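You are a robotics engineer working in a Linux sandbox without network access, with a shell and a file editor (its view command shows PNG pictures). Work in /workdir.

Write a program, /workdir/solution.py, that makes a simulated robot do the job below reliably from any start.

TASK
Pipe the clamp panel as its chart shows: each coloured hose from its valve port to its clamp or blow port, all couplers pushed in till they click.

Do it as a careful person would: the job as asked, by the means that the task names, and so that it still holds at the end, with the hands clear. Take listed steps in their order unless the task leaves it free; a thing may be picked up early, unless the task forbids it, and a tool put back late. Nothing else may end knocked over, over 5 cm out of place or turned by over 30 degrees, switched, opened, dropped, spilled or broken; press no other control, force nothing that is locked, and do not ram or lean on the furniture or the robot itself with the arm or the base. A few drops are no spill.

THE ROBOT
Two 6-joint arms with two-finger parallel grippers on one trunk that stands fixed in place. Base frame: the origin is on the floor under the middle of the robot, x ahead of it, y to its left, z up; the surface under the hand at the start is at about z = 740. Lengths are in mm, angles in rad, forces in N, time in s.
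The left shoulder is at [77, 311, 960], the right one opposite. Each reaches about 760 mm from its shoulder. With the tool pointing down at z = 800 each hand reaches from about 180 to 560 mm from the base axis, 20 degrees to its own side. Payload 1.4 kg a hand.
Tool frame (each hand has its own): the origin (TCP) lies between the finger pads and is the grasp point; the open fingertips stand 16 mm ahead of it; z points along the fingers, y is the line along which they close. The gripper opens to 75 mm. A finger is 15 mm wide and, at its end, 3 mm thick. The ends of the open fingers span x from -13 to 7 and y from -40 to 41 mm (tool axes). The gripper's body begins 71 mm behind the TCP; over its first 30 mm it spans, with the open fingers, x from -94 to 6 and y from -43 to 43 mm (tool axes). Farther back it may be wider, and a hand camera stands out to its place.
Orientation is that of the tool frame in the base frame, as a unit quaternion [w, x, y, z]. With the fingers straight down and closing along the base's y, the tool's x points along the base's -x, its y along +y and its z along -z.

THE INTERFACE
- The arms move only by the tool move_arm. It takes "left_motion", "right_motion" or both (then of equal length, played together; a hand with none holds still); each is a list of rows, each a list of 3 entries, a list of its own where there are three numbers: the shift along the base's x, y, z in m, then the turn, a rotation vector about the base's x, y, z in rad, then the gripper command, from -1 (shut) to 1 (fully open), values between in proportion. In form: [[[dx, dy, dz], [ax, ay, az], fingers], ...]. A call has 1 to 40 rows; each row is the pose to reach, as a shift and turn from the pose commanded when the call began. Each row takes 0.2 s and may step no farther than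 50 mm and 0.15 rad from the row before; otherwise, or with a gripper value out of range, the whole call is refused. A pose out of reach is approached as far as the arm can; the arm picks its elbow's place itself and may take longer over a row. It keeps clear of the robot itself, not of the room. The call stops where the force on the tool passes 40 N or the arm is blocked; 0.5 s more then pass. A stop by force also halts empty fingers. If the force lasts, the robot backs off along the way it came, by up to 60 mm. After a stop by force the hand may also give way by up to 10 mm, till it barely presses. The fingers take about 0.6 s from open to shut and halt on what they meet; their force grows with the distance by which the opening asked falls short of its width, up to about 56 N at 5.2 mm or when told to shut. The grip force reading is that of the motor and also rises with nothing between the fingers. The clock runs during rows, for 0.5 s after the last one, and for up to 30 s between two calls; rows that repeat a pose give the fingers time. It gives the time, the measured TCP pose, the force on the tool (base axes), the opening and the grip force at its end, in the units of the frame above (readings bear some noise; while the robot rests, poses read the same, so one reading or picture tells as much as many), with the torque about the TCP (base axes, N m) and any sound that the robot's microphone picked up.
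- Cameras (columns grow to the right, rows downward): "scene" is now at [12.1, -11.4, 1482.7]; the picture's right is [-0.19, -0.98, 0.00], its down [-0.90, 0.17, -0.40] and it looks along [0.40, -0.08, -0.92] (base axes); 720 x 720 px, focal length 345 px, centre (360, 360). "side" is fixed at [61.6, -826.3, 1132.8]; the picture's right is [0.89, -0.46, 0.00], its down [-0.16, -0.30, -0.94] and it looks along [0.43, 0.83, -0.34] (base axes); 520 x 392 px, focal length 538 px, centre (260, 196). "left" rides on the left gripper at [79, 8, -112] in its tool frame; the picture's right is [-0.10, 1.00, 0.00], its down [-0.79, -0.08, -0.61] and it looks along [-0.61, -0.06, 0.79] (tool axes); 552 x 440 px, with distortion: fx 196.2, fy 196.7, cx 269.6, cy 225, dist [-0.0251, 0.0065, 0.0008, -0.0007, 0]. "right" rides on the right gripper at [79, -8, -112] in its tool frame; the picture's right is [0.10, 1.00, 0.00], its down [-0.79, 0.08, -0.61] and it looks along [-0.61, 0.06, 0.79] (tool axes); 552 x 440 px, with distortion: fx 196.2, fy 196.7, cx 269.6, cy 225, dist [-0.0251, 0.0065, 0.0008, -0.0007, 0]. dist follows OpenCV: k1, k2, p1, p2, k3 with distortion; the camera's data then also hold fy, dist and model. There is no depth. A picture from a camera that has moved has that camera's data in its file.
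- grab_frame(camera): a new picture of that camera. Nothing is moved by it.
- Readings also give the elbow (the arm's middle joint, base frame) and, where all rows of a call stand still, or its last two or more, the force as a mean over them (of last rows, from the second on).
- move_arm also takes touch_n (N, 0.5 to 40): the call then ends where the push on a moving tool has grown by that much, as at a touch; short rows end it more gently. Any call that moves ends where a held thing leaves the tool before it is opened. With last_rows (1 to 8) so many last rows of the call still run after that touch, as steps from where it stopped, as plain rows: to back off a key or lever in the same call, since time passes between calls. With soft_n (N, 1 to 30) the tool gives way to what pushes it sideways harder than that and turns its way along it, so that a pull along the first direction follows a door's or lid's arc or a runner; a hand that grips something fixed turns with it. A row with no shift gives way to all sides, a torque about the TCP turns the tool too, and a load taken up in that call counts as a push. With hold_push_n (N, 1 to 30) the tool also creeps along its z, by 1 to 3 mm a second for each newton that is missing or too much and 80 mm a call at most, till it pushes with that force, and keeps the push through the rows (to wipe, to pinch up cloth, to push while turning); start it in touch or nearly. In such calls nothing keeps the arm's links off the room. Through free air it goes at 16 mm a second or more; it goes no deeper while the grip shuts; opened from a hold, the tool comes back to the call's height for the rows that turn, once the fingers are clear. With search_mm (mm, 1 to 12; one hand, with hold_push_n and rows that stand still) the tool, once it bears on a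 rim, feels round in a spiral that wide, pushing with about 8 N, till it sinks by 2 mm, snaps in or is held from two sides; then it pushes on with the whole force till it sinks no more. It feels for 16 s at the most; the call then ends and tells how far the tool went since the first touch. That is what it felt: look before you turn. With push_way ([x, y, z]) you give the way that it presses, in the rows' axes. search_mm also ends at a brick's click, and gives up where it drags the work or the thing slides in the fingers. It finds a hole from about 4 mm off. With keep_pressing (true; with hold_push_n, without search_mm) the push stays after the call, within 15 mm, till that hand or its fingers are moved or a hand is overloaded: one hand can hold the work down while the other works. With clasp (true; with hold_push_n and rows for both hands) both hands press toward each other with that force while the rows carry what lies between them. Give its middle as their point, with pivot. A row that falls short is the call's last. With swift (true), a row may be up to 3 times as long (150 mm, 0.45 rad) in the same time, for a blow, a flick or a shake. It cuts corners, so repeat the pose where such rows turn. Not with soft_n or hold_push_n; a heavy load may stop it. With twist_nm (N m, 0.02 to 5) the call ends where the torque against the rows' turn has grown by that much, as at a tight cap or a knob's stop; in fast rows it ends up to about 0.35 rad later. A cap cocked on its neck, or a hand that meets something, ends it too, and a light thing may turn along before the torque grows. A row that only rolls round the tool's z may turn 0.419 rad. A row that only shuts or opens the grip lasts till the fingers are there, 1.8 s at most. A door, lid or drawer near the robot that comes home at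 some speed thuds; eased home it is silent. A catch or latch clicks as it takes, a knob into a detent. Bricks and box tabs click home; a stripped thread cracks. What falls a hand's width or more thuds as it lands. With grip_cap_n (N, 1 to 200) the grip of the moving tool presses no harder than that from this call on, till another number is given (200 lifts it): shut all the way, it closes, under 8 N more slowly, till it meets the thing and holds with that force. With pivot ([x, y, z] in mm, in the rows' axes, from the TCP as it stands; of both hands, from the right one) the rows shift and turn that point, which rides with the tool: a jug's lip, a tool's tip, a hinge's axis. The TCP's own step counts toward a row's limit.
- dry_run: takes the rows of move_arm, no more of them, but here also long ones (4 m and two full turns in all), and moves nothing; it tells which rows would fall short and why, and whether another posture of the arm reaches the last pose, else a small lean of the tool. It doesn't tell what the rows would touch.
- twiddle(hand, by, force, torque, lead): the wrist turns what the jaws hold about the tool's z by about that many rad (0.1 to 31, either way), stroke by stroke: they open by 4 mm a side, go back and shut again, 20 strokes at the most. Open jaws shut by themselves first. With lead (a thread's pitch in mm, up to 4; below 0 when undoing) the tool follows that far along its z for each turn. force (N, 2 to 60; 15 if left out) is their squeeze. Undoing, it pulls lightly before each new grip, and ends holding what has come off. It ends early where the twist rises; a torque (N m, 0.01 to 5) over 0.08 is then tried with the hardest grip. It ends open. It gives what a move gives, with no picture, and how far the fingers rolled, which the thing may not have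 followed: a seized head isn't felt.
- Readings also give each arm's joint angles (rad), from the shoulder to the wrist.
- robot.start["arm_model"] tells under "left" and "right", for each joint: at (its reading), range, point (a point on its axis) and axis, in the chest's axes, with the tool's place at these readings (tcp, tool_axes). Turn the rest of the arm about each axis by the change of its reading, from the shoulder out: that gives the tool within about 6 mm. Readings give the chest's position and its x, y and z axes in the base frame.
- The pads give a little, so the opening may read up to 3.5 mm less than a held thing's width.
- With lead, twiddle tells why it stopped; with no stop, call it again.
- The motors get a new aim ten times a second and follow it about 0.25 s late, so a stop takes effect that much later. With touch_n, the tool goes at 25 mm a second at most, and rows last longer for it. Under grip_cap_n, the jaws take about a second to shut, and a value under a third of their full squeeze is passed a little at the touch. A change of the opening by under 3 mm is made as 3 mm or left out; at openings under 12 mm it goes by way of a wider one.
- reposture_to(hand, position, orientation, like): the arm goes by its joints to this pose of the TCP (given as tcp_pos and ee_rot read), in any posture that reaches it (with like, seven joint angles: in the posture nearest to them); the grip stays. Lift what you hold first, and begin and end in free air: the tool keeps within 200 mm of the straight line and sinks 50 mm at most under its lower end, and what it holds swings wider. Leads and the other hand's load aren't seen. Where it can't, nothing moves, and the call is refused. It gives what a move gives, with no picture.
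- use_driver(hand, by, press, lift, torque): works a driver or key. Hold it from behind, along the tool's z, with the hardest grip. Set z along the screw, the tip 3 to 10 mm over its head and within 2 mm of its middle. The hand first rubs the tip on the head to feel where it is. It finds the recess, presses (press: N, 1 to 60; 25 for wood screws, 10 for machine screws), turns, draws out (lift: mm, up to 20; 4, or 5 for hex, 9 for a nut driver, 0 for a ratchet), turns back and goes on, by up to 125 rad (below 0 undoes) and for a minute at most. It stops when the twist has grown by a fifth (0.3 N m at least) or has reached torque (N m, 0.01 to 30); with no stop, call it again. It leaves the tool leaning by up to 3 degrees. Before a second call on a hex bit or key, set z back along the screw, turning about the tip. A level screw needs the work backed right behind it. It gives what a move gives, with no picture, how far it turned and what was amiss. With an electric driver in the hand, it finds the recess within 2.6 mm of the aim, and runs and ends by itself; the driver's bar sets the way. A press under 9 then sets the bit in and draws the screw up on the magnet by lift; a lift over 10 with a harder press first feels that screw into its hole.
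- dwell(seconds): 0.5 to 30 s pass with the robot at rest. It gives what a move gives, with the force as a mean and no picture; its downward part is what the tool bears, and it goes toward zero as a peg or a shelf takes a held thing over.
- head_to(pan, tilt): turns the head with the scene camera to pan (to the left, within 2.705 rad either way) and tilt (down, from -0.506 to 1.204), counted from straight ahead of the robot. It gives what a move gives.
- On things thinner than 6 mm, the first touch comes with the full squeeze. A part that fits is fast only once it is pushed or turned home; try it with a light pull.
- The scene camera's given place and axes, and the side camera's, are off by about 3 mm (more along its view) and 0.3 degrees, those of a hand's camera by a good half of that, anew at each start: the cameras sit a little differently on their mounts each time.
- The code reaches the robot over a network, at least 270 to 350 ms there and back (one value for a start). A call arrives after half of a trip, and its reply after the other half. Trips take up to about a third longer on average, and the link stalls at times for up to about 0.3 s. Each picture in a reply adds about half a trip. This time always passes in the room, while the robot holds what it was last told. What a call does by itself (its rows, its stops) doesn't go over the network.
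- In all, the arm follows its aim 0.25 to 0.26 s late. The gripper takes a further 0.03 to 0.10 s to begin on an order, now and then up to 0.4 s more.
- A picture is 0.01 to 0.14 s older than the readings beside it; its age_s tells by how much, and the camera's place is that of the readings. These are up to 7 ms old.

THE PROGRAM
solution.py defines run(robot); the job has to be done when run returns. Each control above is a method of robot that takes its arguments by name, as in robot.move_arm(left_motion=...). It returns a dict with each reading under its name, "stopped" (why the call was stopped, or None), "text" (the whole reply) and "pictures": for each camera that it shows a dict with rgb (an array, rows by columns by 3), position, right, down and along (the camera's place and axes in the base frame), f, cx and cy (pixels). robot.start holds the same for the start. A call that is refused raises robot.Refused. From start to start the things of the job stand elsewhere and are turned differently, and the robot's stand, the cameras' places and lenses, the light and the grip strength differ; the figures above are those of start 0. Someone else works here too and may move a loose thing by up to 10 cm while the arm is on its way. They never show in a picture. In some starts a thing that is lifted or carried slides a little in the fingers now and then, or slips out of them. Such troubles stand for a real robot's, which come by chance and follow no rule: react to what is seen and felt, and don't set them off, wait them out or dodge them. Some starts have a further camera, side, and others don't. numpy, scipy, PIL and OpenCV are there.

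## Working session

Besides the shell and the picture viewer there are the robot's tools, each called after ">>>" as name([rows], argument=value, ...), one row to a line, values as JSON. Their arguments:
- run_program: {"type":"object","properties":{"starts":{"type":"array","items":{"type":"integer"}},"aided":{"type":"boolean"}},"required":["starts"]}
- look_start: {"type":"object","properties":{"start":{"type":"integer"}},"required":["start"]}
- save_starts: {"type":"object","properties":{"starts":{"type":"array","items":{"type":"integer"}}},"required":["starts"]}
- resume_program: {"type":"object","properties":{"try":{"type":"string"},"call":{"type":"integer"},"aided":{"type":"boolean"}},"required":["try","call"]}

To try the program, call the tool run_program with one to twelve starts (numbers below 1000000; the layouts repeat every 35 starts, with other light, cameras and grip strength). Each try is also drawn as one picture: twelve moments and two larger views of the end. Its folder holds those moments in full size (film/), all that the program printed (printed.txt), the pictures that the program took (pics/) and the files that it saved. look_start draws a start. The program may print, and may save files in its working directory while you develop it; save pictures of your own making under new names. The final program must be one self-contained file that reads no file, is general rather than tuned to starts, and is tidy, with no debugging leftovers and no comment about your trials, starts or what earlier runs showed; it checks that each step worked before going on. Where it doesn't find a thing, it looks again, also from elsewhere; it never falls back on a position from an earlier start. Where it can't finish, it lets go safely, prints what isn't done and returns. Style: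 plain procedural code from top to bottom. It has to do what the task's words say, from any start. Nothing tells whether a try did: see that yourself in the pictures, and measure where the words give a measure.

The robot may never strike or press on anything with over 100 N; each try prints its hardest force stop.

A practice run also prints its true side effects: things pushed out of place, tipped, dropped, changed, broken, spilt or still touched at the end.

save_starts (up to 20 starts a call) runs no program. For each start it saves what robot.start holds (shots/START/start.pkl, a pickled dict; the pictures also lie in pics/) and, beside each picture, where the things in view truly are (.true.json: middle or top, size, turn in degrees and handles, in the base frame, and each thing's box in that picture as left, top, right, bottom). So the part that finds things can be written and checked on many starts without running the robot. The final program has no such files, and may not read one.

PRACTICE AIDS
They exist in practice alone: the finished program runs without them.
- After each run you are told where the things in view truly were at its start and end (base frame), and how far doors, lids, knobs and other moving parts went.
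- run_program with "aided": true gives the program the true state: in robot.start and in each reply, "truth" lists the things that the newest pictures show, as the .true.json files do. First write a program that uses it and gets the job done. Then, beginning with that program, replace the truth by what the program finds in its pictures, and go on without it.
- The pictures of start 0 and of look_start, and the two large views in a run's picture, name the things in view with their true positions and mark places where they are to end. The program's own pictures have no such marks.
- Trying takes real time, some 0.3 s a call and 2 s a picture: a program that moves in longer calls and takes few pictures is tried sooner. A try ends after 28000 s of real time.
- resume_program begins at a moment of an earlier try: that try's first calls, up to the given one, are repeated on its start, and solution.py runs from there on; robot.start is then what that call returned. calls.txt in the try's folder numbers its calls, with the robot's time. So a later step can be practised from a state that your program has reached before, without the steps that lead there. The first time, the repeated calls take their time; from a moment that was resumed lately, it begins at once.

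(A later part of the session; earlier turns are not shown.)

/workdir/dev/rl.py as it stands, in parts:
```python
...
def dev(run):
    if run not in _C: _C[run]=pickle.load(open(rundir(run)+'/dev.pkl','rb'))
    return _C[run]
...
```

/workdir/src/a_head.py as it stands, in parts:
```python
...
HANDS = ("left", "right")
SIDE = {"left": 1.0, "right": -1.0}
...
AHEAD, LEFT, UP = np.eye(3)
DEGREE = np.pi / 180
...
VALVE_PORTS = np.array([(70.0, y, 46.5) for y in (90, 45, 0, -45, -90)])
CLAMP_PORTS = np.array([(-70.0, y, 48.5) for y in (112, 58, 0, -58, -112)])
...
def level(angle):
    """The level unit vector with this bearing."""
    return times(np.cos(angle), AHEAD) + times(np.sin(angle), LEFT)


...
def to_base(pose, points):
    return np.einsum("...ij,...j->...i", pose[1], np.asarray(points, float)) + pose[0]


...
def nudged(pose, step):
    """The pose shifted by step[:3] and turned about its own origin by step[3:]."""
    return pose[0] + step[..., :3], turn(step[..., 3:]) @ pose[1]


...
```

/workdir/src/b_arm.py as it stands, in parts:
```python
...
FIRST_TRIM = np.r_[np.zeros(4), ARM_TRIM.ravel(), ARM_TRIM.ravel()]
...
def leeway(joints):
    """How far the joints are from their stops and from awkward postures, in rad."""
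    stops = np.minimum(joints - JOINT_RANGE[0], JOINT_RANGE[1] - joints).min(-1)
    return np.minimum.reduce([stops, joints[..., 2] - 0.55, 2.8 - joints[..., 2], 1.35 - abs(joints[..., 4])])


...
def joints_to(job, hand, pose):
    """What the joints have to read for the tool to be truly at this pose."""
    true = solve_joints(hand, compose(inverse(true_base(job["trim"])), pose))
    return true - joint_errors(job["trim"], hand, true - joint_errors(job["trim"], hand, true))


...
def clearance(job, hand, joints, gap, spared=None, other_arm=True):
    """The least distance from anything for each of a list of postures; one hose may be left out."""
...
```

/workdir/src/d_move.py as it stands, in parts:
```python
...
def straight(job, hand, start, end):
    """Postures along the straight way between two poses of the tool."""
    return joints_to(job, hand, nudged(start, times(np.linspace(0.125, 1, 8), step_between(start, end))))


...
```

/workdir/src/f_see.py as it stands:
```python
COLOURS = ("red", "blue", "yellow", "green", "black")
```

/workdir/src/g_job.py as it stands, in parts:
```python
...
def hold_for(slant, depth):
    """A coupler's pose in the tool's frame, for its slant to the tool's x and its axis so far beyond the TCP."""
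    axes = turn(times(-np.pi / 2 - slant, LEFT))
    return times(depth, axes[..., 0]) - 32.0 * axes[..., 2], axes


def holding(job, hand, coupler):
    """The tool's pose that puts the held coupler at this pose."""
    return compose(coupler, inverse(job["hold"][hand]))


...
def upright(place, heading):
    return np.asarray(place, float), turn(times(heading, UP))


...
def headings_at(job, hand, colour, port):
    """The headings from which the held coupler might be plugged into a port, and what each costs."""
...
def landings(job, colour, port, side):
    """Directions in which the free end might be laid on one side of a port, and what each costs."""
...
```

```bash
cd /workdir; cat src/e_look.py src/f_see.py src/z_dev.py; cat dev/build.py; cat dev/lg; cat dev/rl.py; cat dev/ed.py
```

```text
# ---------------------------------------------------------------- looking

def screens(job):
    """What may stand in a camera's way: each tool's pose and gap, and balls that fill the rest of the arms."""
    tools, balls = [], []
    for hand in HANDS:
        gap = job["reply"][hand + "_finger_gap"]
        centres, radii = arm_balls(job, hand, joints_now(job, hand)[None], gap)
        tools.append((tool_now(job, hand), gap))
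        balls.append(np.c_[centres[0], radii][to_local(tools[-1][0], centres[0])[:, 2] < -70])
    return tools, np.concatenate(balls)


def hidden_pixels(view, target=None):
    """The pixels that the arms cover; with a target, only by their parts in front of it."""
    tools, balls = view["screens"]
    eye = view["pose"][0]
    solids = []
    for tool, gap in tools:
        for side in (-1, 1):
            faces = [to_base(tool, np.c_[FINGER[:, 0], side * (gap / 2 + outer * FINGER[:, 2]), FINGER[:, 1]]) for outer in (0, 1)]
            if target is None:
                in_front = True
            elif length(target - tool[0]) < 35:
                in_front = side * to_local(tool, eye)[1] > gap / 2
            else:
                in_front = length(faces[0] - eye).min() < length(target - eye)
            if in_front:
                solids += [np.r_[faces[0][k:k + 4], faces[1][k:k + 4]] for k in range(0, len(FINGER) - 2, 2)]
    far = length(balls[:, :3] - eye)
    balls = balls[(far > 70) & (far < (np.inf if target is None else length(target - eye)))]
    sight = unit(balls[:, :3] - eye)
    across = unit(np.cross(sight, view["pose"][1][:, 0]))
    solids += list(balls[:, None, :3] + balls[:, 3, None, None] * (ring(0, 1, 10)[:, :2] @ np.stack([across, np.cross(sight, across)], 1)))
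    mask = np.zeros(view["rgb"].shape[:2], np.uint8)
    for corners in solids:
        if to_local(view["pose"], corners)[:, 2].min() > 5:
            fill_hull(mask, project(view, corners), 1)
    return mask


def camera_at(job, trim, hand, joints):
    return compose(tool_at(trim, hand, joints), nudged(job["mount"][hand], trim[TRIM_ROWS[hand][MOUNT]]))


def look(job, camera):
    """Take a picture. Where a hand's camera sees the panel, this also improves that arm's calibration."""
    view = make_view(job["robot"].grab_frame(camera=camera)["pictures"][camera])
    view["screens"] = screens(job)
    if camera not in HANDS:
        view["pose"] = job.get("head", view["pose"])
        return view
    joints = solve_joints(camera, compose(view["pose"], inverse(job["mount"][camera])))
    view["pose"] = expected = camera_at(job, job["trim"], camera, joints)
    view["hidden"] = hidden_pixels(view)
    slopes = np.zeros((6, len(FIRST_TRIM)))
    for k in np.r_[:4, TRIM_ROWS[camera].ravel()]:
        change = 0.01 * FIRST_DOUBT[k] * np.eye(len(FIRST_TRIM))[k]
        slopes[:, k] = step_between(expected, camera_at(job, job["trim"] + change, camera, joints)) / change[k]
    spread = slopes @ job["doubt"] @ slopes.T + np.diag([0.5] * 3 + [0.0015] * 3) ** 2
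    told = register(view, job["panel"], spread)
    view["sure"] = told is not None
    if view["sure"]:
        gain = job["doubt"] @ slopes.T @ np.linalg.inv(spread)
        job["trim"] += gain @ step_between(expected, view["pose"])
        job["doubt"] -= gain @ (spread - np.linalg.inv(np.linalg.inv(spread) + told)) @ gain.T
        job["doubt"] = (job["doubt"] + job["doubt"].T) / 2
        view["screens"] = screens(job)
    view.update(joints=joints, expected=expected)  # DEV
    return view


def in_sight(job, hand, tools, points):
    """Whether points lie in the part of a hand's picture that its own gripper leaves free."""
    eyes, axes = compose(tools, job["mount"][hand])
    x, y, z = np.moveaxis((points - eyes[:, None]) @ axes, -1, 0)
    return (abs(x) < 1.1 * z) & (y > -0.9 * z) & (y < np.clip(abs(x) - 0.62 * z, -0.3 * z, 0.3 * z))


def viewpoint(job, hand, coupler, across, facing):
    """A free pose from which a hand sees a coupler from near by, across a given direction, and the panel too."""
    count = 8000
    targets = to_base(coupler, times((2, 18, 34), UP))
    sight = unit(level(RANDOM.uniform(-np.pi, np.pi, count)) - times(np.tan(RANDOM.uniform(0.35, 1.4, count)), UP))
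    far = RANDOM.uniform(130, 300, count)
    within = unit(np.c_[RANDOM.uniform(-1.0, 1.0, count), RANDOM.uniform(-0.8, 0.1, count), np.ones(count)])
    axes = turn(times(RANDOM.uniform(-np.pi, np.pi, count), sight)) @ turn(np.pi * unit(sight + within))
    eyes = targets[1] - times(far, sight)
    tools = compose((eyes, axes), inverse(job["mount"][hand]))
    joints = joints_to(job, hand, tools)
    marks = in_sight(job, hand, tools, to_base(job["panel"], np.r_[VALVE_PORTS, CLAMP_PORTS] - 20 * UP)).sum(1)
    worth = (length(np.cross(sight, across)) * length(np.cross(sight, coupler[1][:, 2])) * (2 + np.minimum(marks, 6))
             * (1 - facing * dot(sight, across)) / far / (6 + length(joints - joints_now(job, hand))))
    usable = np.flatnonzero((leeway(joints) > 0.1) & in_sight(job, hand, tools, targets).all(1))
    other = OTHER[hand]
    places, sizes = arm_balls(job, other, joints_now(job, other)[None], job["reply"][other + "_finger_gap"])
    things = np.r_[hose_balls(job), np.c_[places[0], sizes]]
    things = things[cdist(things[:, :3], targets).min(1) > 18]
    for target, loss in zip(targets, (0.25, 0.5, 0.7)):
        back = unit(eyes[usable] - target)
        along = np.maximum(back @ (things[:, :3] - target).T, 0)
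        miss = np.sqrt(np.maximum(length(things[:, :3] - target) ** 2 - along ** 2, 0)) - things[:, 3]
        worth[usable] *= np.interp(miss.min(1), (2, 10), (loss, 1))
        worth[usable] *= np.where(bench_distance(job, target + times(np.arange(12, 100, 8)[:, None], back)).min(0) < 0, loss, 1)
    for batch in np.array_split(usable[np.argsort(-worth[usable])], len(usable) // 60 + 1):
        for k in batch[clearance(job, hand, joints[batch], job["gap"][hand]) > 32] if len(batch) else ():
            return tools[0][k], tools[1][k]
    raise RuntimeError(f"the {hand} hand finds no place to look from")


def pose_by_panel(job, hand, x, y, z, heading, lean):
    """A pose given for the left hand in the panel's frame and in degrees; for the right hand it is mirrored."""
    return compose(job["panel"], (np.array([x, y * SIDE[hand], z]), tool_axes(heading * SIDE[hand] * DEGREE, lean * DEGREE)))


def calibrate(job, hand):
    """Look at the panel from several postures."""
    sure = 0
    for place in [(20, 110, 190, -30, 5), (-20, 150, 110, 0, -25), (30, -40, 130, -10, 5), (50, 80, 130, -115, 15),
                  (0, 40, 140, -70, 35), (0, 120, 220, -60, 0), (60, 0, 200, 0, 0)]:
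        if sure < 5:
            travel(job, hand, pose_by_panel(job, hand, *place))
            sure += look(job, hand)["sure"]
    park(job, hand)
    if sure < 3:
        raise RuntimeError(f"the {hand} hand's camera doesn't find the panel")


COLOURS = ("red", "blue", "yellow", "green", "black")


# ================================================================ development only
import pickle, time, traceback
np.set_printoptions(precision=1, suppress=True, linewidth=200)
DEV = {"views": [], "cases": [], "truth": {}, "n": 0, "calls": 0, "track": []}


def log(*a):
    job = DEV.get("job")
    with open("log.txt", "a") as f:
        print("%6.1f c%d" % (job["reply"]["clock"] if job else 0, DEV["calls"]), *a, file=f)


class Spy:
    def __init__(self, robot):
        self.robot = robot; self.start = robot.start; self.Refused = robot.Refused

    def __getattr__(self, name):
        def call(**kw):
            r = getattr(self.robot, name)(**kw)
            DEV["calls"] += 1
            if r.get("truth") is not None:
                DEV["now"] = r["truth"]
            if r.get("heard") or r.get("stopped"):
                log("   !", r.get("heard"), r.get("stopped"))
            if name == "move_arm":
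                extra = [l for l in r["text"].split("\n") if not l.startswith(("left_", "right_", "chest", "head", "clock", "heard", "stopped")) and "joints allow" not in l]
                if extra: log("   text", extra)
            return r
        return call


def true_panel(job):
    p = job["panel"][0]
    return np.array([round(p[0] / 50) * 50, round((p[1] + 10) / 50) * 50 - 10, 740.0]), np.eye(3)


def true_ends(job, colour, things=None):
    things = things or DEV.get("now") or []
    hose = [t for t in things if t["name"] == colour + " air hose"]
    out = []
    for t in things:
        if t["name"] == colour + " coupler" and hose:
            c = np.array(t["centre"]); corners = np.array(hose[0]["corners"])
            a = unit(corners[length(corners - c).argmin()] - c)
            tilt = np.radians(t["tilt"])
            a = np.r_[unit(a[:2] + 1e-6) * np.sin(tilt), abs(np.cos(tilt)) * (1 if a[2] >= 0 else -1)]
            y = unit(np.cross(UP + 1e-3 * AHEAD, a))
            out.append(compose(job["panel"], compose(inverse(true_panel(job)), (c - 20 * a, np.c_[np.cross(y, a), y, a]))))
    return out


_look = look
def look(job, camera):
    DEV["job"] = job
    view = _look(job, camera)
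    DEV["n"] += 1
    view.update(n=DEV["n"], camera=camera, truth=DEV.get("now"), call=DEV["calls"])
    DEV["views"].append({k: v for k, v in view.items() if k not in ("rgb", "hidden")})
    if camera in HANDS:
        d = view.get("dbg"); s = step_between(view["expected"], view["pose"])
        log("   look", DEV["n"], camera, view["sure"], d and "%d/%d" % (d[2].sum(), d[3]), s[:3], np.degrees(s[3:]).round(1))
    return view


def peek(job):
    if MODE.get("peek"):
        log("peek", look(job, "side")["n"], look(job, "scene")["n"])


def note_push(job, hand, port, force, reached):
    me = held_now(job, hand)
    t = min([t for t in DEV.get("now") or [] if "coupler" in t["name"]], key=lambda t: length(t["centre"] - me[0]), default=None)
    tr = t and (to_base(job["panel"], to_local(true_panel(job), t["centre"])) - port - 20 * UP, t["tilt"])
    log("   push", force, "reached %.1f" % reached, (me[0] - port)[:2], "true", tr, "F", job["reply"][hand + "_force"])


_drive = drive
def drive(job, routes, pace=1.0):
    before = {h: joints_now(job, h) for h in routes}
    _drive(job, routes, pace)
    for h in routes:
        DEV["track"].append((h, before[h], solve_joints(h, job["aim"][h]), joints_now(job, h)))


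def traced(f):
    def g(job, *a, **k):
        log(f.__name__, *[x for x in a if isinstance(x, str)])
        t = time.process_time(); r = f(job, *a, **k)
        return r
    return g


def nearest_true(job, colour, guess, views):
    ends = [e for v in views for e in true_ends(job, colour, v["truth"])]
    if not ends: return None
    e = min(ends[::-1], key=lambda e: length(e[0] - guess[0]))
    w = np.cross(guess[1][:, 2], e[1][:, 2])
    return e[0], turn(unit(w) * np.arctan2(length(w), guess[1][:, 2] @ e[1][:, 2])) @ guess[1]


def case(job, kind, colour, views, guess, hand=None):
    true = nearest_true(job, colour, guess, views)
    DEV["cases"].append(dict(kind=kind, colour=colour, views=[v["n"] for v in views], guess=guess, true=true, hand=hand,
                             tool=hand and tool_now(job, hand), ends={c: list(e) for c, e in job["ends"].items()}, plugged=dict(job["plugged"])))
    if true: log("   case", kind, colour, "true-guess", to_local(guess, true[0]), np.degrees(true[1][:, 2] @ guess[1])[:2])
    return true


if MODE.get("truth"):
    def survey(job, colour):
        views = [look(job, c) for c in ("scene", "left", "right")]
        case(job, "survey", colour, views, job["panel"])
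        for c in COLOURS:
            n = job["plugged"][c]; ends = job["ends"][c][:n]
            for v in views:
                ends += [e for e in true_ends(job, c, v["truth"]) if all(length(e[0] - o[0]) > 15 for o in ends)]
            job["ends"][c] = ends
        log("survey", colour, [(to_local(job["panel"], e[0]), e[1][:, 2]) for e in job["ends"][colour]])
        if MODE.get("peek"): log("peek", look(job, "side")["n"])

    def measure_coupler(job, colour, views, end):
        return case(job, "free", colour, views, end)

    def measure_held(job, hand, colour, views):
        return case(job, "held", colour, views, held_now(job, hand), hand) or held_now(job, hand)

    def find_hanging(job, colour, giver, guess):
        travel(job, OTHER[giver], viewpoint(job, OTHER[giver], guess, LEFT, 0))
        return case(job, "hang", colour, [look(job, c) for c in ("scene", "left", "right")], guess)

for _n in "take pick_up hand_over let_go bring_first_end bring_second_end plug push_home viewpoint".split():
    globals()[_n] = traced(globals()[_n])

_run = run
def run(robot):
    try:
        _run(Spy(robot))
    except Exception:
        log(traceback.format_exc()); print(traceback.format_exc()[-600:])
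    job = DEV.pop("job")
    DEV["state"] = {k: v for k, v in job.items() if k not in ("robot", "reply")}
    pickle.dump(DEV, open("dev.pkl", "wb"))
    print("plugged", job["plugged"], "clock", job["reply"]["clock"])
#!/usr/bin/env python3
"""build.py [final | key=value ...]"""
import sys,glob
def source(final=False,mode=None):
    s=''
    for f in sorted(glob.glob('/workdir/src/[a-y]_*.py')): s+=open(f).read()
    if final: return ''.join(l for l in s.splitlines(True) if not l.rstrip().endswith('# DEV'))
    return s+'\nMODE = %r\n'%(mode or {})+open('/workdir/src/z_dev.py').read()
if __name__=='__main__':
    a=sys.argv[1:]
    s=source(True) if a==['final'] else source(False,{k:eval(v) for k,v in (x.split('=') for x in a)})
    compile(s,'solution.py','exec'); open('/workdir/solution.py','w').write(s); print(len(s.splitlines()),'lines')
#!/bin/bash
# lg RUN[.START] [tail]
d=$(cd /workdir/dev; python3 -c "from mv import rundir; print(rundir('$1'))")
grep -v "look .*True\|^  *File\|^    \|viewpoint\|case survey" $d/log.txt | sed 's/array//g' | cut -c1-220 | tail -${2:-100}
import sys,time,glob,pickle,json,os
from build import source
from mv import tile,rundir,ids
exec(compile(source(False,{}).split('\nMODE =')[0],'src','exec'))
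np.set_printoptions(precision=1,suppress=True,linewidth=220)
def log(*a): print(*a)
def peek(job): pass
_C={}
def dev(run):
    if run not in _C: _C[run]=pickle.load(open(rundir(run)+'/dev.pkl','rb'))
    return _C[run]
def getview(run,n):
    m=dev(run)['views'][n-1]; f=sorted([g for g in glob.glob(rundir(run)+'/pics/*.png') if '/000_' not in g],key=lambda g:int(os.path.basename(g).split('_')[0]))[n-1][:-4]; assert f.endswith(m['camera'])
    pic=json.load(open(f+'.json')); pic['rgb']=cv2.imread(f+'.png')[:,:,::-1]
    v=make_view(pic); v.update(m); return v
def show(ims,cols): cv2.imwrite('/workdir/view/a.png',tile([np.clip(i,0,255).astype(np.uint8) for i in ims],cols)[:,:,::-1])
if __name__=='__main__':
    a=sys.argv; ims=[]
    for n in ids(a[2]):
        v=getview(a[1],n); im=(255*(v['rgb']/255)**.75).astype(np.uint8)
        if im.shape[0]==720: im=cv2.resize(im[215:465,203:517],(552,440),interpolation=cv2.INTER_CUBIC)
        z=float(a[4]) if len(a)>4 else 1; im=cv2.resize(im,None,fx=z,fy=z,interpolation=cv2.INTER_AREA if z<1 else cv2.INTER_CUBIC)
        cv2.putText(im,'%d %s'%(n,v['camera']),(4,16),0,0.55,(255,255,0),1,cv2.LINE_AA); ims.append(im)
    show(ims,int(a[3]))
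def sub(f,*pairs):
    p='/workdir/src/'+f; s=open(p).read()
    for a,b in zip(pairs[::2],pairs[1::2]):
        assert s.count(a)==1,(f,s.count(a),a[:80]); s=s.replace(a,b)
    open(p,'w').write(s)
def func(f,name,new):
    import re
    p='/workdir/src/'+f; s=open(p).read()
    m=re.search(r'^def %s\(.*?(?=^\S|\Z)'%name,s[s.index('def %s('%name):].replace('\n','\n',1),re.S|re.M)
    i=s.index('def %s('%name); j=re.search(r'\n(?=[^\s])',s[i:]); j=i+j.end() if j else len(s)
    open(p,'w').write(s[:i]+(new.strip('\n')+'\n\n\n' if new.strip() else '')+s[j:])
```

```bash
cd /workdir; cat src/g_job.py
```

```text
# ---------------------------------------------------------------- handling the hoses

SEATED_DEPTH = 13.0
OPEN_GAP = 30.0
FREE_SPAN = 205.0


def hold_for(slant, depth):
    """A coupler's pose in the tool's frame, for its slant to the tool's x and its axis so far beyond the TCP."""
    axes = turn(times(-np.pi / 2 - slant, LEFT))
    return times(depth, axes[..., 0]) - 32.0 * axes[..., 2], axes


def holding(job, hand, coupler):
    """The tool's pose that puts the held coupler at this pose."""
    return compose(coupler, inverse(job["hold"][hand]))


def held_now(job, hand):
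    return compose(tool_now(job, hand), job["hold"][hand])


def upright(place, heading):
    return np.asarray(place, float), turn(times(heading, UP))


def check_grip(job, hand):
    if not 12.0 < job["reply"][hand + "_finger_gap"] < 16.5:
        raise RuntimeError(f"the {hand} hand doesn't hold a coupler")


def stand_off(grasp, hold, distance):
    return shifted(grasp, distance * (grasp[1] @ hold[1]) @ (-1, 0, 0.25))


def plan_grasp(job, hand, colour, end, slant, like=None):
    """The best way for a hand to take a coupler, as its cost, the tool's pose and the hold."""
    axis = end[1][:, 2]
    across = unit(np.cross(UP + 1e-3 * AHEAD, axis))
    rolls, slants, depths = combinations(np.arange(-180, 180, 7.5) * DEGREE, np.arange(5, 56, 5) * DEGREE, (7.0, 9.5, 11.5))
    holds = hold_for(slants, depths)
    rolled = np.c_[np.cross(across, axis), across, axis] @ turn(times(rolls, UP))
    grasps = compose((end[0], rolled), inverse(holds))
    stages = np.stack([joints_to(job, hand, stand_off(grasps, holds, distance)) for distance in (4, 20, 55)], 1)
    ease = leeway(stages).min(1)
    costs = (abs(slants - slant) / 0.12 + 2 * rolled[:, 2, 0] + depths / 12 - 8 * np.minimum(ease, 0.25)
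             + 0.4 * (stages[:, 0, 4:] ** 2).sum(1))
    if like is not None:
        costs += 4 * length(turn_between(like[1], grasps[1]))
    fingertips = [to_base(grasps, (x, y, 16))[:, 2] for x in (7, -10) for y in (-17, 17)]
    costs[(ease < 0.04) | (np.min(fingertips, 0) < TABLE_Z - 1.0)] = np.inf
    best = np.argsort(costs)[:100]
    room = clearance(job, hand, stages[best].reshape(-1, 6), OPEN_GAP, colour).reshape(-1, 3).min(1)
    costs = np.where(room > 1.0, costs[best] - 0.6 * np.minimum(room, 7.0), np.inf)
    k = best[costs.argmin()]
    return costs.min(), (grasps[0][k], grasps[1][k]), (holds[0][k], holds[1][k])


def take(job, hand, colour, end, slant):
    """Look at a coupler from two sides and grip it by its sleeve."""
    cost, grasp, hold = plan_grasp(job, hand, colour, end, slant)
    if cost == np.inf:
        raise RuntimeError(f"the {hand} hand can't get at the {colour} coupler")
    travel(job, hand, viewpoint(job, hand, end, compose(grasp, hold)[1][:, 0], -0.9))
    views = [look(job, hand)]
    travel(job, hand, stand_off(grasp, hold, 55))
    views.append(look(job, hand))
    end = measure_coupler(job, colour, views, end)
    cost, grasp, hold = plan_grasp(job, hand, colour, end, slant, grasp)
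    if cost == np.inf:
        raise RuntimeError(f"the {hand} hand can't get at the {colour} coupler")
    glide(job, hand, stand_off(grasp, hold, 40))
    glide(job, hand, stand_off(grasp, hold, 18))
    glide(job, hand, grasp, 0.2)
    set_gap(job, hand, 0.0)
    job["hold"][hand] = hold
    check_grip(job, hand)


def pick_up(job, colour, wanted):
    """Take a loose hose by one coupler and lift it till it hangs free. Returns the hand that has it."""
    plans = [(plan_grasp(job, hand, colour, end, 35 * DEGREE)[0] + (hand != wanted), hand, k)
             for hand in HANDS for k, end in enumerate(job["ends"][colour])]
    _, hand, k = min(plans)
    take(job, hand, colour, job["ends"][colour][k], 35 * DEGREE)
    job["ends"][colour] = []
    start = held_now(job, hand)
    along = start[1][:, 2]
    middle = np.clip(to_local(job["panel"], start[0] + 110 * along), (-10, -260, 340), (60, 260, 340))
    lifted = holding(job, hand, shifted(start, 70 * UP + 20 * AHEAD))
    high = holding(job, hand, upright(to_base(job["panel"], middle), -0.3 * SIDE[hand]))
    drive(job, {hand: [*straight(job, hand, tool_now(job, hand), lifted), joints_to(job, hand, high)]}, 0.6)
    loosen(job, hand)
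    check_grip(job, hand)
    return hand


def hand_over(job, giver, colour):
    """The other hand takes the coupler that hangs free, and the first lets go. Returns the hand that has it."""
    taker, side = OTHER[giver], SIDE[giver]
    travel(job, giver, holding(job, giver, upright((340, 60 * side, 1080), -75 * DEGREE * side)), 0.6)
    held = held_now(job, giver)
    hanging = compose(held, (np.array([145.0, 0.0, -100.0]), turn(-15 * DEGREE * LEFT)))
    job["ends"][colour] = [hanging]
    end = find_hanging(job, colour, giver, hanging)
    job["ends"][colour] = [end]
    take(job, taker, colour, end, 35 * DEGREE)
    job["ends"][colour] = []
    kept = upright((330, -90 * side, 1080), 70 * DEGREE * side)
    given = upright(kept[0] + 145 * level(55 * DEGREE * side) - 100 * UP, -90 * DEGREE * side)
    drive(job, {hand: [joints_to(job, hand, holding(job, hand, pose))] for hand, pose in ((taker, kept), (giver, given))}, 0.5)
    loosen(job, taker)
    check_grip(job, taker)
    let_go(job, giver)
    park(job, giver)
    check_grip(job, taker)
    return taker


def let_go(job, hand):
    """Open the fingers and draw them back off the coupler."""
    back = -held_now(job, hand)[1][:, 0]
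    job["hold"][hand] = None
    set_gap(job, hand, OPEN_GAP)
    start = tool_now(job, hand)
    clear = shifted(start, 28 * back + 6 * UP)
    drive(job, {hand: [*straight(job, hand, start, clear), *straight(job, hand, clear, shifted(clear, 15 * back + 50 * UP))]}, 0.35)


def push_lead(hand, joints, tip, force):
    """How far the joints' aims have to lead for a point of the tool to press straight down with this force."""
    return force * levers(hand, joints, tip) / 1000 / JOINT_STIFFNESS


def headings_at(job, hand, colour, port):
    """The headings from which the held coupler might be plugged into a port, and what each costs."""
    headings = np.arange(-130, 131, 4) * DEGREE
    stages = np.stack([joints_to(job, hand, holding(job, hand, upright(port + height * UP - back * level(headings), headings)))
                       for height, back in ((-SEATED_DEPTH, 0), (-7, 28), (20, 36), (15, 0), (60, 0))], 1)
    room = clearance(job, hand, stages[:, 1:].reshape(-1, 6), OPEN_GAP, colour, other_arm=False).reshape(-1, 4).min(1)
    pushing = stages[:, 0] + push_lead(hand, stages[:, 0], job["hold"][hand][0], 28.0)
    centres, radii = arm_balls(job, hand, pushing, OPEN_GAP)
    ease = np.minimum(leeway(stages).min(1), leeway(pushing) + 0.1)
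    costs = (np.interp(room, (-10, 2, 8), (40, 3, 0)) + np.interp(ease, (-0.2, 0.05, 0.25), (60, 2, 0))
             + np.interp((box_distance(centres, ROBOT_BOXES) - radii).min(1), (-30, 5), (8, 0)))
    return headings, costs


def resting(job, port, direction):
    """Where the free end of a hose comes to rest when it arches from a port in this direction."""
    tip = port + FREE_SPAN * level(direction)
    tip[2] = TABLE_Z + 3 + PLATE_Z * (box_distance(to_local(job["panel"], tip) * (1, 1, 0), [PLATE]) < 4)
    return tip, turn((direction + np.pi) * UP) @ turn(45 * DEGREE * LEFT)


def landings(job, colour, port, side):
    """Directions in which the free end might be laid on one side of a port, and what each costs."""
    directions = bearing(job["panel"][1][:, 0]) + side * np.arange(20, 91, 4) * DEGREE
    sleeves = np.array([to_base(resting(job, port, direction), 20 * UP) for direction in directions])
    things = hose_balls(job, colour)
    room = np.minimum(box_distance(to_local(job["panel"], sleeves), BLOCKS + BENCH_BOXES),
                      (cdist(sleeves, things[:, :3]) - things[:, 3]).min(1) + 10)
    return directions, np.interp(room, (0, 20, 45), (10, 3, 0)) + abs(directions)


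def bring_first_end(job, hand, colour, port, side):
    """Carry the held coupler to just above a port, and set the hose's free end down on the given side."""
    headings, heading_costs = headings_at(job, hand, colour, port)
    directions, landing_costs = landings(job, colour, port, side)
    swing = abs(headings[:, None] - directions) / DEGREE
    costs = heading_costs[:, None] + landing_costs + np.interp(swing, (0, 90, 105, 130, 360), (0, 0.5, 1.5, 9, 100))
    i, j = np.unravel_index(costs.argmin(), costs.shape)
    log("first", np.degrees([headings[i], directions[j]]), heading_costs[i], landing_costs[j])  # DEV
    out, tip = level(directions[j]), upright(port, headings[i])
    sideways = np.sin(headings[i] - directions[j]) * level(headings[i])
    poses = [holding(job, hand, nudged(tip, np.r_[reach * out + height * UP, tilt * DEGREE * sideways]))
             for reach, height, tilt in ((60, 250, 40), (55, 150, 40), (25, 70, 18), (0, 25, 0), (0, 12, 0))]
    travel(job, hand, poses[0], 0.6)
    job["reply"] = job["robot"].dwell(seconds=1.5)
    peek(job)  # DEV
    drive(job, {hand: np.concatenate([straight(job, hand, a, b) for a, b in zip(poses, poses[1:])])}, 0.4)
    loosen(job, hand)
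    job["ends"][colour] = [resting(job, port, directions[j])]
    return headings[i]


def bring_second_end(job, hand, colour, port):
    """Lift the held end of a plugged hose over the panel's blocks and carry it to just above a port."""
    headings, costs = headings_at(job, hand, colour, port)
    heading = headings[(costs + 2 * abs(headings + 85 * DEGREE * SIDE[hand])).argmin()]
    log("second", np.degrees(heading), costs[headings == heading])  # DEV
    del job["ends"][colour][1:]
    glide(job, hand, shifted(tool_now(job, hand), max(port[2] + 25 - held_now(job, hand)[0][2], 20) * UP))
    travel(job, hand, holding(job, hand, upright(port + 35 * UP, heading)), 0.5, colour)
    glide(job, hand, holding(job, hand, upright(port + 12 * UP, heading)))
    return heading


def push_home(job, hand, port, heading):
    """Lower the held coupler into a port and press, step by step, till it clicks. Returns whether it did."""
    lead = solve_joints(hand, job["aim"][hand]) - joints_now(job, hand)
    clicked = False
    for depth, force in ((3, 1), (7, 8), (10, 14), (12, 18), (13, 22), (13, 26), (13, 30)):
        joints = joints_to(job, hand, holding(job, hand, upright(port - depth * UP, heading)))
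        drive(job, {hand: [joints + lead + push_lead(hand, joints, job["hold"][hand][0], force)]}, 0.25)
        reached = port[2] - held_now(job, hand)[0][2] - 0.3 * force
        clicked = "snap" in str(job["reply"].get("heard"))
        note_push(job, hand, port, force, reached)  # DEV
        if clicked or (force > 5 and reached < 2.0):
            break
    tip = np.r_[port[:2], port[2] - (SEATED_DEPTH if clicked else reached)]
    drive(job, {hand: [joints_to(job, hand, holding(job, hand, upright(tip, heading)))]}, 0.5)
    return clicked


def plug(job, hand, colour, port, heading):
    """With the other hand watching, line the held coupler up over a port, push it in and let go."""
    watcher = OTHER[hand]
    check_grip(job, hand)
    job["ends"][colour].insert(job["plugged"][colour], upright(port + 5 * UP, heading))
    travel(job, watcher, viewpoint(job, watcher, upright(port + 5 * UP, heading), level(heading), 0.8))
    for _ in range(4):
        for height in (7, 5, 5):
            views = [look(job, watcher), look(job, hand)]
            check_grip(job, hand)
            coupler = measure_held(job, hand, colour, views)
            job["hold"][hand] = compose(inverse(tool_now(job, hand)), coupler)
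            settle(job, hand, holding(job, hand, upright(port + height * UP, heading)), 0.8)
            if height < 7 and length((coupler[0] - port)[:2]) < 1.5:
                break
        if push_home(job, hand, port, heading):
            job["ends"][colour][job["plugged"][colour]] = upright(port - SEATED_DEPTH * UP, heading)
            job["plugged"][colour] += 1
            park(job, watcher)
            let_go(job, hand)
            park(job, hand)
            return
        glide(job, hand, holding(job, hand, upright(port + 12 * UP, heading)))
    raise RuntimeError(f"the {colour} coupler doesn't click in")


def pipe_hose(job, colour, valve, clamp):
    """Do the next step for one hose: its first end into the clamp port, or its second into the valve port."""
    outer = "left" if CLAMP_PORTS[clamp, 1] > 0 else "right" if CLAMP_PORTS[clamp, 1] < 0 else None
    survey(job, colour)
    if job["plugged"][colour] == 0:
        port = to_base(job["panel"], CLAMP_PORTS[clamp])
        hand = pick_up(job, colour, outer)
        if hand != (outer or hand):
            hand = hand_over(job, hand, colour)
        heading = bring_first_end(job, hand, colour, port, SIDE[outer or OTHER[hand]])
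    else:
        port = to_base(job["panel"], VALVE_PORTS[valve])
        end = job["ends"][colour][1]
        hand = outer or ("left" if to_local(job["panel"], end[0])[1] > 0 else "right")
        take(job, hand, colour, end, 45 * DEGREE)
        heading = bring_second_end(job, hand, colour, port)
    plug(job, hand, colour, port, heading)


def begin(robot):
    start = robot.start
    job = {"robot": robot, "reply": start, "trim": FIRST_TRIM.copy(), "doubt": np.diag(FIRST_DOUBT ** 2),
           "aim": {hand: read_pose(start, hand) for hand in HANDS}, "gap": dict.fromkeys(HANDS, OPEN_GAP),
           "mount": {hand: compose(inverse(read_pose(start, hand)), make_view(start["pictures"][hand])["pose"]) for hand in HANDS},
           "hold": dict.fromkeys(HANDS), "ends": {colour: [] for colour in COLOURS}, "plugged": dict.fromkeys(COLOURS, 0)}
    drive(job, {hand: [solve_joints(hand, parked(hand))] for hand in HANDS})
    view = look(job, "scene")
    job["panel"] = find_panel(view)
    register(view, job["panel"], np.diag([3.0, 3.0, 5.0, 0.005, 0.005, 0.005]) ** 2)
    job["head"] = view["pose"]
    for hand in HANDS:
        calibrate(job, hand)
    return job


def run(robot):
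    job = begin(robot)
    for k in (2, 3, 4, 1, 0):
        for _ in range(2):
            pipe_hose(job, COLOURS[k], k, k)
    survey(job, COLOURS[0])
```

```bash
cd /workdir; ls runs | tail -5; dev/lg 015 60; ls runs/015*; cat dev/mv.py
```

```text
011_start26
012_start12
013_start12
014_start12
015_start12
  51.2 c27 survey yellow [(([ 184.4, -262. ,    8. ]), ([-1. ,  0.3,  0. ])), (([-125.4, -182. ,    8. ]), ([ 1. , -0.3,  0. ]))]
  51.2 c28 peek 15
  51.2 c28 pick_up yellow
  51.2 c28 take right yellow
  62.6 c32    case free yellow true-guess [0. 0. 0.] [-0.  0.]
  77.6 c37 bring_first_end right yellow
  77.6 c37 first [94.  55.8] 0.0 0.9735265116171844
  85.3 c41 peek 18 19
  92.5 c42 plug right yellow
  96.2 c45    case held yellow true-guess [-0.  -0.4  1.1] [ 0.3 -0.2]
 101.3 c49    case held yellow true-guess [ 0.2  0.  -0.3] [0.  0.6]
 104.5 c50 push_home right
 106.2 c51    push 1 reached 3.2 [-0.1 -0.7] true (([-1. ,  0. , -2.5]), 1) F [0.0, -0.5, 1.7]
 108.6 c52    push 8 reached 8.0 [ 1.1 -2.1] true (([ 0. ,  0. , -8.5]), 1) F [2.4, 3.5, 3.8]
 110.7 c53    push 14 reached 11.5 [-0.1 -3.9] true (([  0. ,   0. , -11.5]), 1) F [-0.3, 2.0, 14.0]
 110.7 c54    ! snap None
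 112.6 c54    push 18 reached 15.1 [-1.7 -6.1] true (([  0. ,   0. , -14.5]), 1) F [1.5, 2.5, 15.7]
 118.6 c56 let_go right
 128.1 c62 survey yellow [(([-70. ,  -0. ,  35.5]), ([0., 0., 1.])), (([ 27.5, 187.7,   0.6]), ([-0.4, -0.6,  0.7]))]
 128.1 c63 peek 27
 128.1 c63 take left yellow
 139.2 c67    look 29 left False None [0. 0. 0.] [0. 0. 0.]
 139.2 c67    case free yellow true-guess [0. 0. 0.] [0. 0.]
 147.4 c71 bring_second_end left yellow
 147.4 c71 second -86.0 [0.]
 156.5 c74 plug left yellow
 160.5 c77    case held yellow true-guess [2.1 0.4 2.4] [ 0.1 -0.1]
 167.1 c82    case held yellow true-guess [-0.6  0.4  0.1] [-0. -0.]
 173.6 c85 push_home left
 175.6 c86    push 1 reached 2.3 [0.6 0. ] true (([ 0. ,  0. , -1.5]), 0) F [-3.5, 2.0, 4.8]
 177.7 c87    push 8 reached 7.6 [-0.3  1.4] true (([ 0. ,  0. , -7.5]), 1) F [1.4, -0.4, 11.9]
 177.7 c88    ! snap None
 179.8 c88    push 14 reached 12.8 [-2.2  3.1] true (([  0. ,   0. , -12.5]), 1) F [-2.8, 0.5, 16.1]
 185.7 c90 let_go left
 194.4 c96 survey green [(([267.9, 293.3,   8. ]), ([-1. ,  0.1,  0. ])), (([-50.9, 318.7,   8. ]), ([ 1. , -0.1,  0. ]))]
 194.4 c97 peek 37
 194.4 c97 pick_up green right
 194.4 c97 take left green
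 204.7 c101    case free green true-guess [0. 0. 0.] [0. 0.]
 219.4 c106 hand_over left green
 227.9 c110    look 41 left False None [0. 0. 0.] [0. 0. 0.]
 227.9 c111    case hang green true-guess [-17.1  30.7  -7.9] [ 3.4 -4.4]
 227.9 c111 take right green
 238.8 c115    case free green true-guess [0. 0. 0.] [-0.  0.]
 250.7 c120 let_go left
 259.9 c123 bring_first_end right green
 259.9 c123 first [ 82.  -24.2] 1.7431250330280523 2.5875662967165605
 259.9 c124    text ['right hand out of reach, approached as far as the arm can: row 10 (row 10: joint 4 at its end (1 is at the shoulder); short by 3.0 mm and 0.035 rad)']
 262.9 c124 Traceback (most recent call last):
RuntimeError: a pose was out of reach

calls.txt
dev.pkl
film
film.png
log.txt
pics
printed.txt
solution.py
#!/usr/bin/env python3
"""mv.py run ids cols scale [x0 y0 x1 y1]"""
import sys,glob,pickle,cv2,numpy as np
def rundir(n):
    n=str(n); r,_,s=n.partition('.')
    return sorted(glob.glob('/workdir/runs/%03d_start%s'%(int(r),s or '*')))[0]
def shot(run,i): return pickle.load(open(glob.glob(rundir(run)+'/s%03d_*.pkl'%i)[0],'rb'))
def tile(ims,cols):
    h=max(i.shape[0] for i in ims); w=max(i.shape[1] for i in ims)
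    ims=[np.pad(i,((0,h-i.shape[0]),(0,w-i.shape[1]),(0,0))) for i in ims]
    while len(ims)%cols: ims.append(ims[0]*0)
    return np.vstack([np.hstack(ims[i:i+cols]) for i in range(0,len(ims),cols)])
def ids(s):
    o=[]
    for p in s.split(','):
        if '-' in p: a,b=p.split('-'); o+=list(range(int(a),int(b)+1))
        else: o.append(int(p))
    return o
if __name__=='__main__':
    a=sys.argv; ims=[]
    for i in ids(a[2]):
        d=shot(a[1],i); im=d['pic']['rgb']
        if len(a)>5: x0,y0,x1,y1=map(int,a[5:9]); im=im[y0:y1,x0:x1]
        elif im.shape[0]==720: im=im[140:580,84:636]
        im=cv2.resize(im,None,fx=float(a[4]),fy=float(a[4]),interpolation=cv2.INTER_CUBIC if float(a[4])>=1 else cv2.INTER_AREA)
        cv2.putText(im,'%d %s'%(i,d['cam']),(4,16),0,0.55,(255,255,0),1,cv2.LINE_AA); ims.append(im)
    cv2.imwrite('/workdir/view/a.png',tile(ims,int(a[3]))[:,:,::-1])
```

View /workdir/start0/pics/000_scene.png

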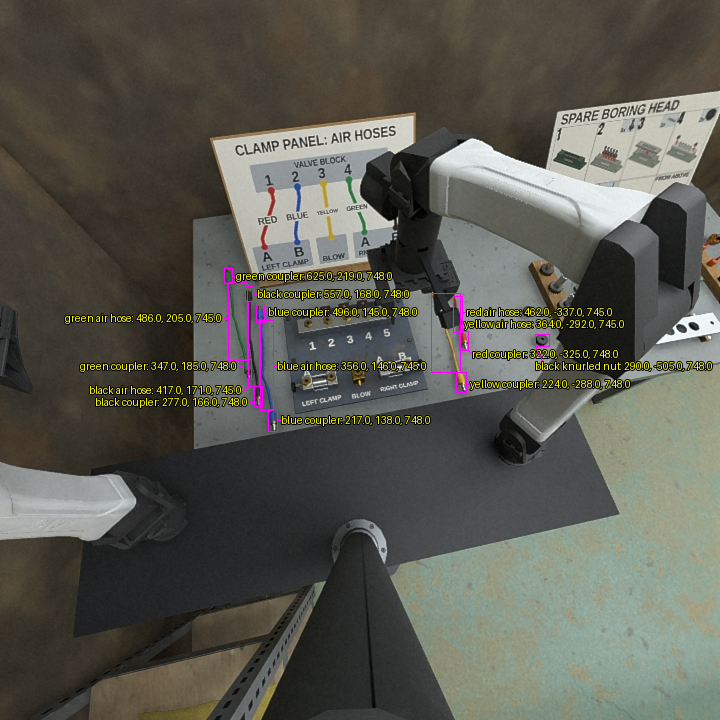

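```bash
cd /workdir/dev; cat > t_el.py <<'E'
import numpy as np
from scipy.optimize import minimize
def shape(tilt,k,ground=None):
    n=24; ds=232/n
    def pts(th):
        a=np.r_[tilt,th]; L=np.r_[44,np.full(n,ds),44]
        return np.c_[np.r_[0,np.cumsum(L*np.sin(a))],np.r_[0,np.cumsum(L*np.cos(a))]]
    def E(th):
        p=pts(th); a=np.r_[tilt,th]
        e=k*(np.diff(a)**2).sum()/ds/2+ (p[-1,1]+p[-2,1])/2*0.7+0.3*p[1:-1,1].mean()
        if ground is not None: e+=max(0,ground-p[-1,1])**2
        return e
    r=minimize(E,np.linspace(tilt,3,n+1)); p=pts(r.x); return p[-1].round(),np.degrees(r.x[-1]).round(),p[:,1].max().round()
for k in (3000,4000,5000,6000):
    print(k,[shape(np.radians(t),k) for t in (0,20,40,60,90)])
    print('   ',shape(0,k,-35),shape(0,k,-60))
E
python3 t_el.py
```

```text
3000 [(array([ 121., -125.]), np.float64(173.0), np.float64(70.0)), (array([ 132., -148.]), np.float64(174.0), np.float64(57.0)), (array([ 137., -175.]), np.float64(175.0), np.float64(42.0)), (array([ 137., -204.]), np.float64(176.0), np.float64(24.0)), (array([ 123., -247.]), np.float64(177.0), np.float64(0.0))]
    (array([207., -35.]), np.float64(138.0), np.float64(86.0)) (array([189., -60.]), np.float64(148.0), np.float64(82.0))
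4000 [(array([ 142., -104.]), np.float64(168.0), np.float64(75.0)), (array([ 152., -131.]), np.float64(170.0), np.float64(61.0)), (array([ 157., -162.]), np.float64(172.0), np.float64(44.0)), (array([ 154., -194.]), np.float64(173.0), np.float64(25.0)), (array([ 137., -241.]), np.float64(175.0), np.float64(0.0))]
    (array([203., -35.]), np.float64(142.0), np.float64(88.0)) (array([185., -60.]), np.float64(151.0), np.float64(84.0))
5000 [(array([161., -84.]), np.float64(162.0), np.float64(79.0)), (array([ 171., -115.]), np.float64(165.0), np.float64(64.0)), (array([ 174., -149.]), np.float64(168.0), np.float64(45.0)), (array([ 170., -184.]), np.float64(170.0), np.float64(26.0)), (array([ 150., -236.]), np.float64(173.0), np.float64(0.0))]
    (array([200., -35.]), np.float64(144.0), np.float64(89.0)) (array([182., -60.]), np.float64(153.0), np.float64(84.0))
6000 [(array([178., -63.]), np.float64(156.0), np.float64(84.0)), (array([187., -99.]), np.float64(160.0), np.float64(67.0)), (array([ 189., -137.]), np.float64(163.0), np.float64(47.0)), (array([ 184., -175.]), np.float64(166.0), np.float64(26.0)), (array([ 161., -231.]), np.float64(170.0), np.float64(0.0))]
    (array([198., -35.]), np.float64(146.0), np.float64(90.0)) (array([180., -60.]), np.float64(154.0), np.float64(85.0))
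```

```bash
cd /workdir/dev; cat > t_sw.py <<'E'
from rl import *
st=dev('015')['state']
def mk(px,py,done):
    job=dict(st); job['trim']=FIRST_TRIM.copy(); job['panel']=(np.array([px,py,740.]),np.eye(3))
    job['ends']={c:[] for c in COLOURS}; job['plugged']=dict.fromkeys(COLOURS,0)
    for k in done:
        job['ends'][COLOURS[k]]=[upright(to_base(job['panel'],P[k])-13*UP,0) for P in (CLAMP_PORTS,VALVE_PORTS)]; job['plugged'][COLOURS[k]]=2
    job['hold']={h:hold_for(35*DEGREE,9.5) for h in HANDS}
    return job
if __name__=='__main__':
  for px,py in ((350,-60),(350,90),(300,-10),(300,40)):
    order=(2,3,4,1,0)
    for n,k in enumerate(order):
        job=mk(px,py,order[:n]); hand='right' if k>=2 else 'left'; side=SIDE[hand]*(-1 if k==2 else 1); colour=COLOURS[k]
        port=to_base(job['panel'],CLAMP_PORTS[k])
        headings,hc=headings_at(job,hand,colour,port); dirs,lc=landings(job,colour,port,side)
        swing=abs(headings[:,None]-dirs)/DEGREE
        costs=hc[:,None]+lc+np.interp(swing,(0,100,130,150,360),(0,.3,1.5,9,100))
        i,j=np.unravel_index(costs.argmin(),costs.shape); heading,direction=headings[i],dirs[j]
        out=level(direction); hinge=np.cross(UP,out); res=[]
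        for lag in (0,.2,.4,.6,.8,1):
            poses=[holding(job,hand,nudged(upright(port,heading+part*lag*(direction-heading)),np.r_[r*out+h*UP,t*DEGREE*hinge])) for r,h,t,part in ((55,250,35,1),(55,125,40,1),(28,70,18,.3),(0,25,0,0),(0,12,0,0))]
            route=np.concatenate([straight(job,hand,a,b) for a,b in zip(poses,poses[1:])])
            res.append('%.2f/%3.0f'%(min(leeway(joints_to(job,hand,poses[0])),leeway(route).min()),clearance(job,hand,route,15,colour,False).min()))
        print(px,py,colour,np.degrees([heading,direction]),'%.1f %.1f'%(hc[i],lc[j]),*res)
E
python3 t_sw.py
```

```text
350 -60 yellow [94. 56.] 0.0 1.0 -0.47/ 30 -0.20/ 30 -0.07/ 30 0.02/ 30 0.08/ 30 0.11/ 30
350 -60 green [ 94. -32.] 0.1 0.6 -0.72/ 30 0.12/ 30 0.26/ 30 0.27/ 30 0.26/ 30 -0.01/ 30
350 -60 black [ 90. -20.] 0.1 0.3 -0.72/ 30 -0.13/ 30 0.27/ 30 0.27/ 30 0.27/ 30 0.11/ 30
350 -60 blue [-90.  32.] 0.0 0.6 -0.05/ 30 0.32/ 30 0.33/ 30 0.33/ 30 0.29/ 30 -0.27/ 30
350 -60 red [-94.  20.] 0.0 0.3 -0.24/ 30 0.24/ 30 0.29/ 30 0.29/ 30 0.29/ 30 -0.05/ 30
350 90 yellow [78. 56.] 0.0 1.0 -0.32/ 30 -0.32/ 30 -0.32/ 30 -0.32/ 30 -0.32/ 30 -0.32/ 30
350 90 green [ 86. -32.] 0.0 0.6 0.05/ 30 0.36/ 30 0.36/ 30 0.36/ 30 0.24/ 30 -0.49/ 30
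350 90 black [ 94. -20.] 0.0 0.3 0.01/ 30 0.27/ 30 0.33/ 30 0.33/ 30 0.31/ 30 -0.13/ 30
350 90 blue [-94.  32.] 0.0 0.6 -0.82/ 30 -0.03/ 30 0.25/ 30 0.30/ 30 0.30/ 30 0.03/ 30
350 90 red [-82.  20.] 0.7 0.3 -0.63/ 30 -0.13/ 30 0.21/ 30 0.21/ 30 0.21/ 30 0.13/ 30
300 -10 yellow [106.  56.] 0.0 1.0 -0.48/ 30 -0.24/ 30 -0.06/ 30 0.04/ 30 0.08/ 30 0.09/ 30
300 -10 green [102. -28.] 1.0 1.7 -0.62/ 30 0.10/ 30 0.18/ 30 0.18/ 30 0.15/ 28 -0.06/ 18
300 -10 black [106. -20.] 0.3 0.3 -0.82/ 30 -0.14/ 30 0.25/ 30 0.25/ 30 0.25/ 30 0.04/ 30
300 -10 blue [-102.   28.] 0.8 1.7 -0.49/ 30 0.12/ 30 0.20/ 30 0.20/ 30 0.15/ 28 -0.09/ 18
300 -10 red [-110.   20.] 0.0 0.3 -0.86/ 30 -0.09/ 30 0.23/ 30 0.27/ 30 0.27/ 30 0.02/ 30
300 40 yellow [106.  56.] 0.0 1.0 -0.38/ 30 -0.32/ 30 -0.32/ 30 -0.32/ 30 -0.32/ 30 -0.32/ 30
300 40 green [102. -28.] 0.5 1.7 -0.19/ 30 0.17/ 30 0.25/ 30 0.23/ 30 0.19/ 28 -0.14/ 18
300 40 black [110. -20.] 0.0 0.3 -0.80/ 30 0.09/ 30 0.24/ 30 0.31/ 30 0.27/ 30 -0.01/ 30
300 40 blue [-98.  32.] 1.7 0.6 -0.67/ 30 0.09/ 30 0.12/ 30 0.12/ 30 0.10/ 21 -0.05/ 11
300 40 red [-98.  20.] 1.2 0.3 -0.74/ 30 -0.17/ 30 0.16/ 30 0.16/ 30 0.16/ 30 0.07/ 25
```

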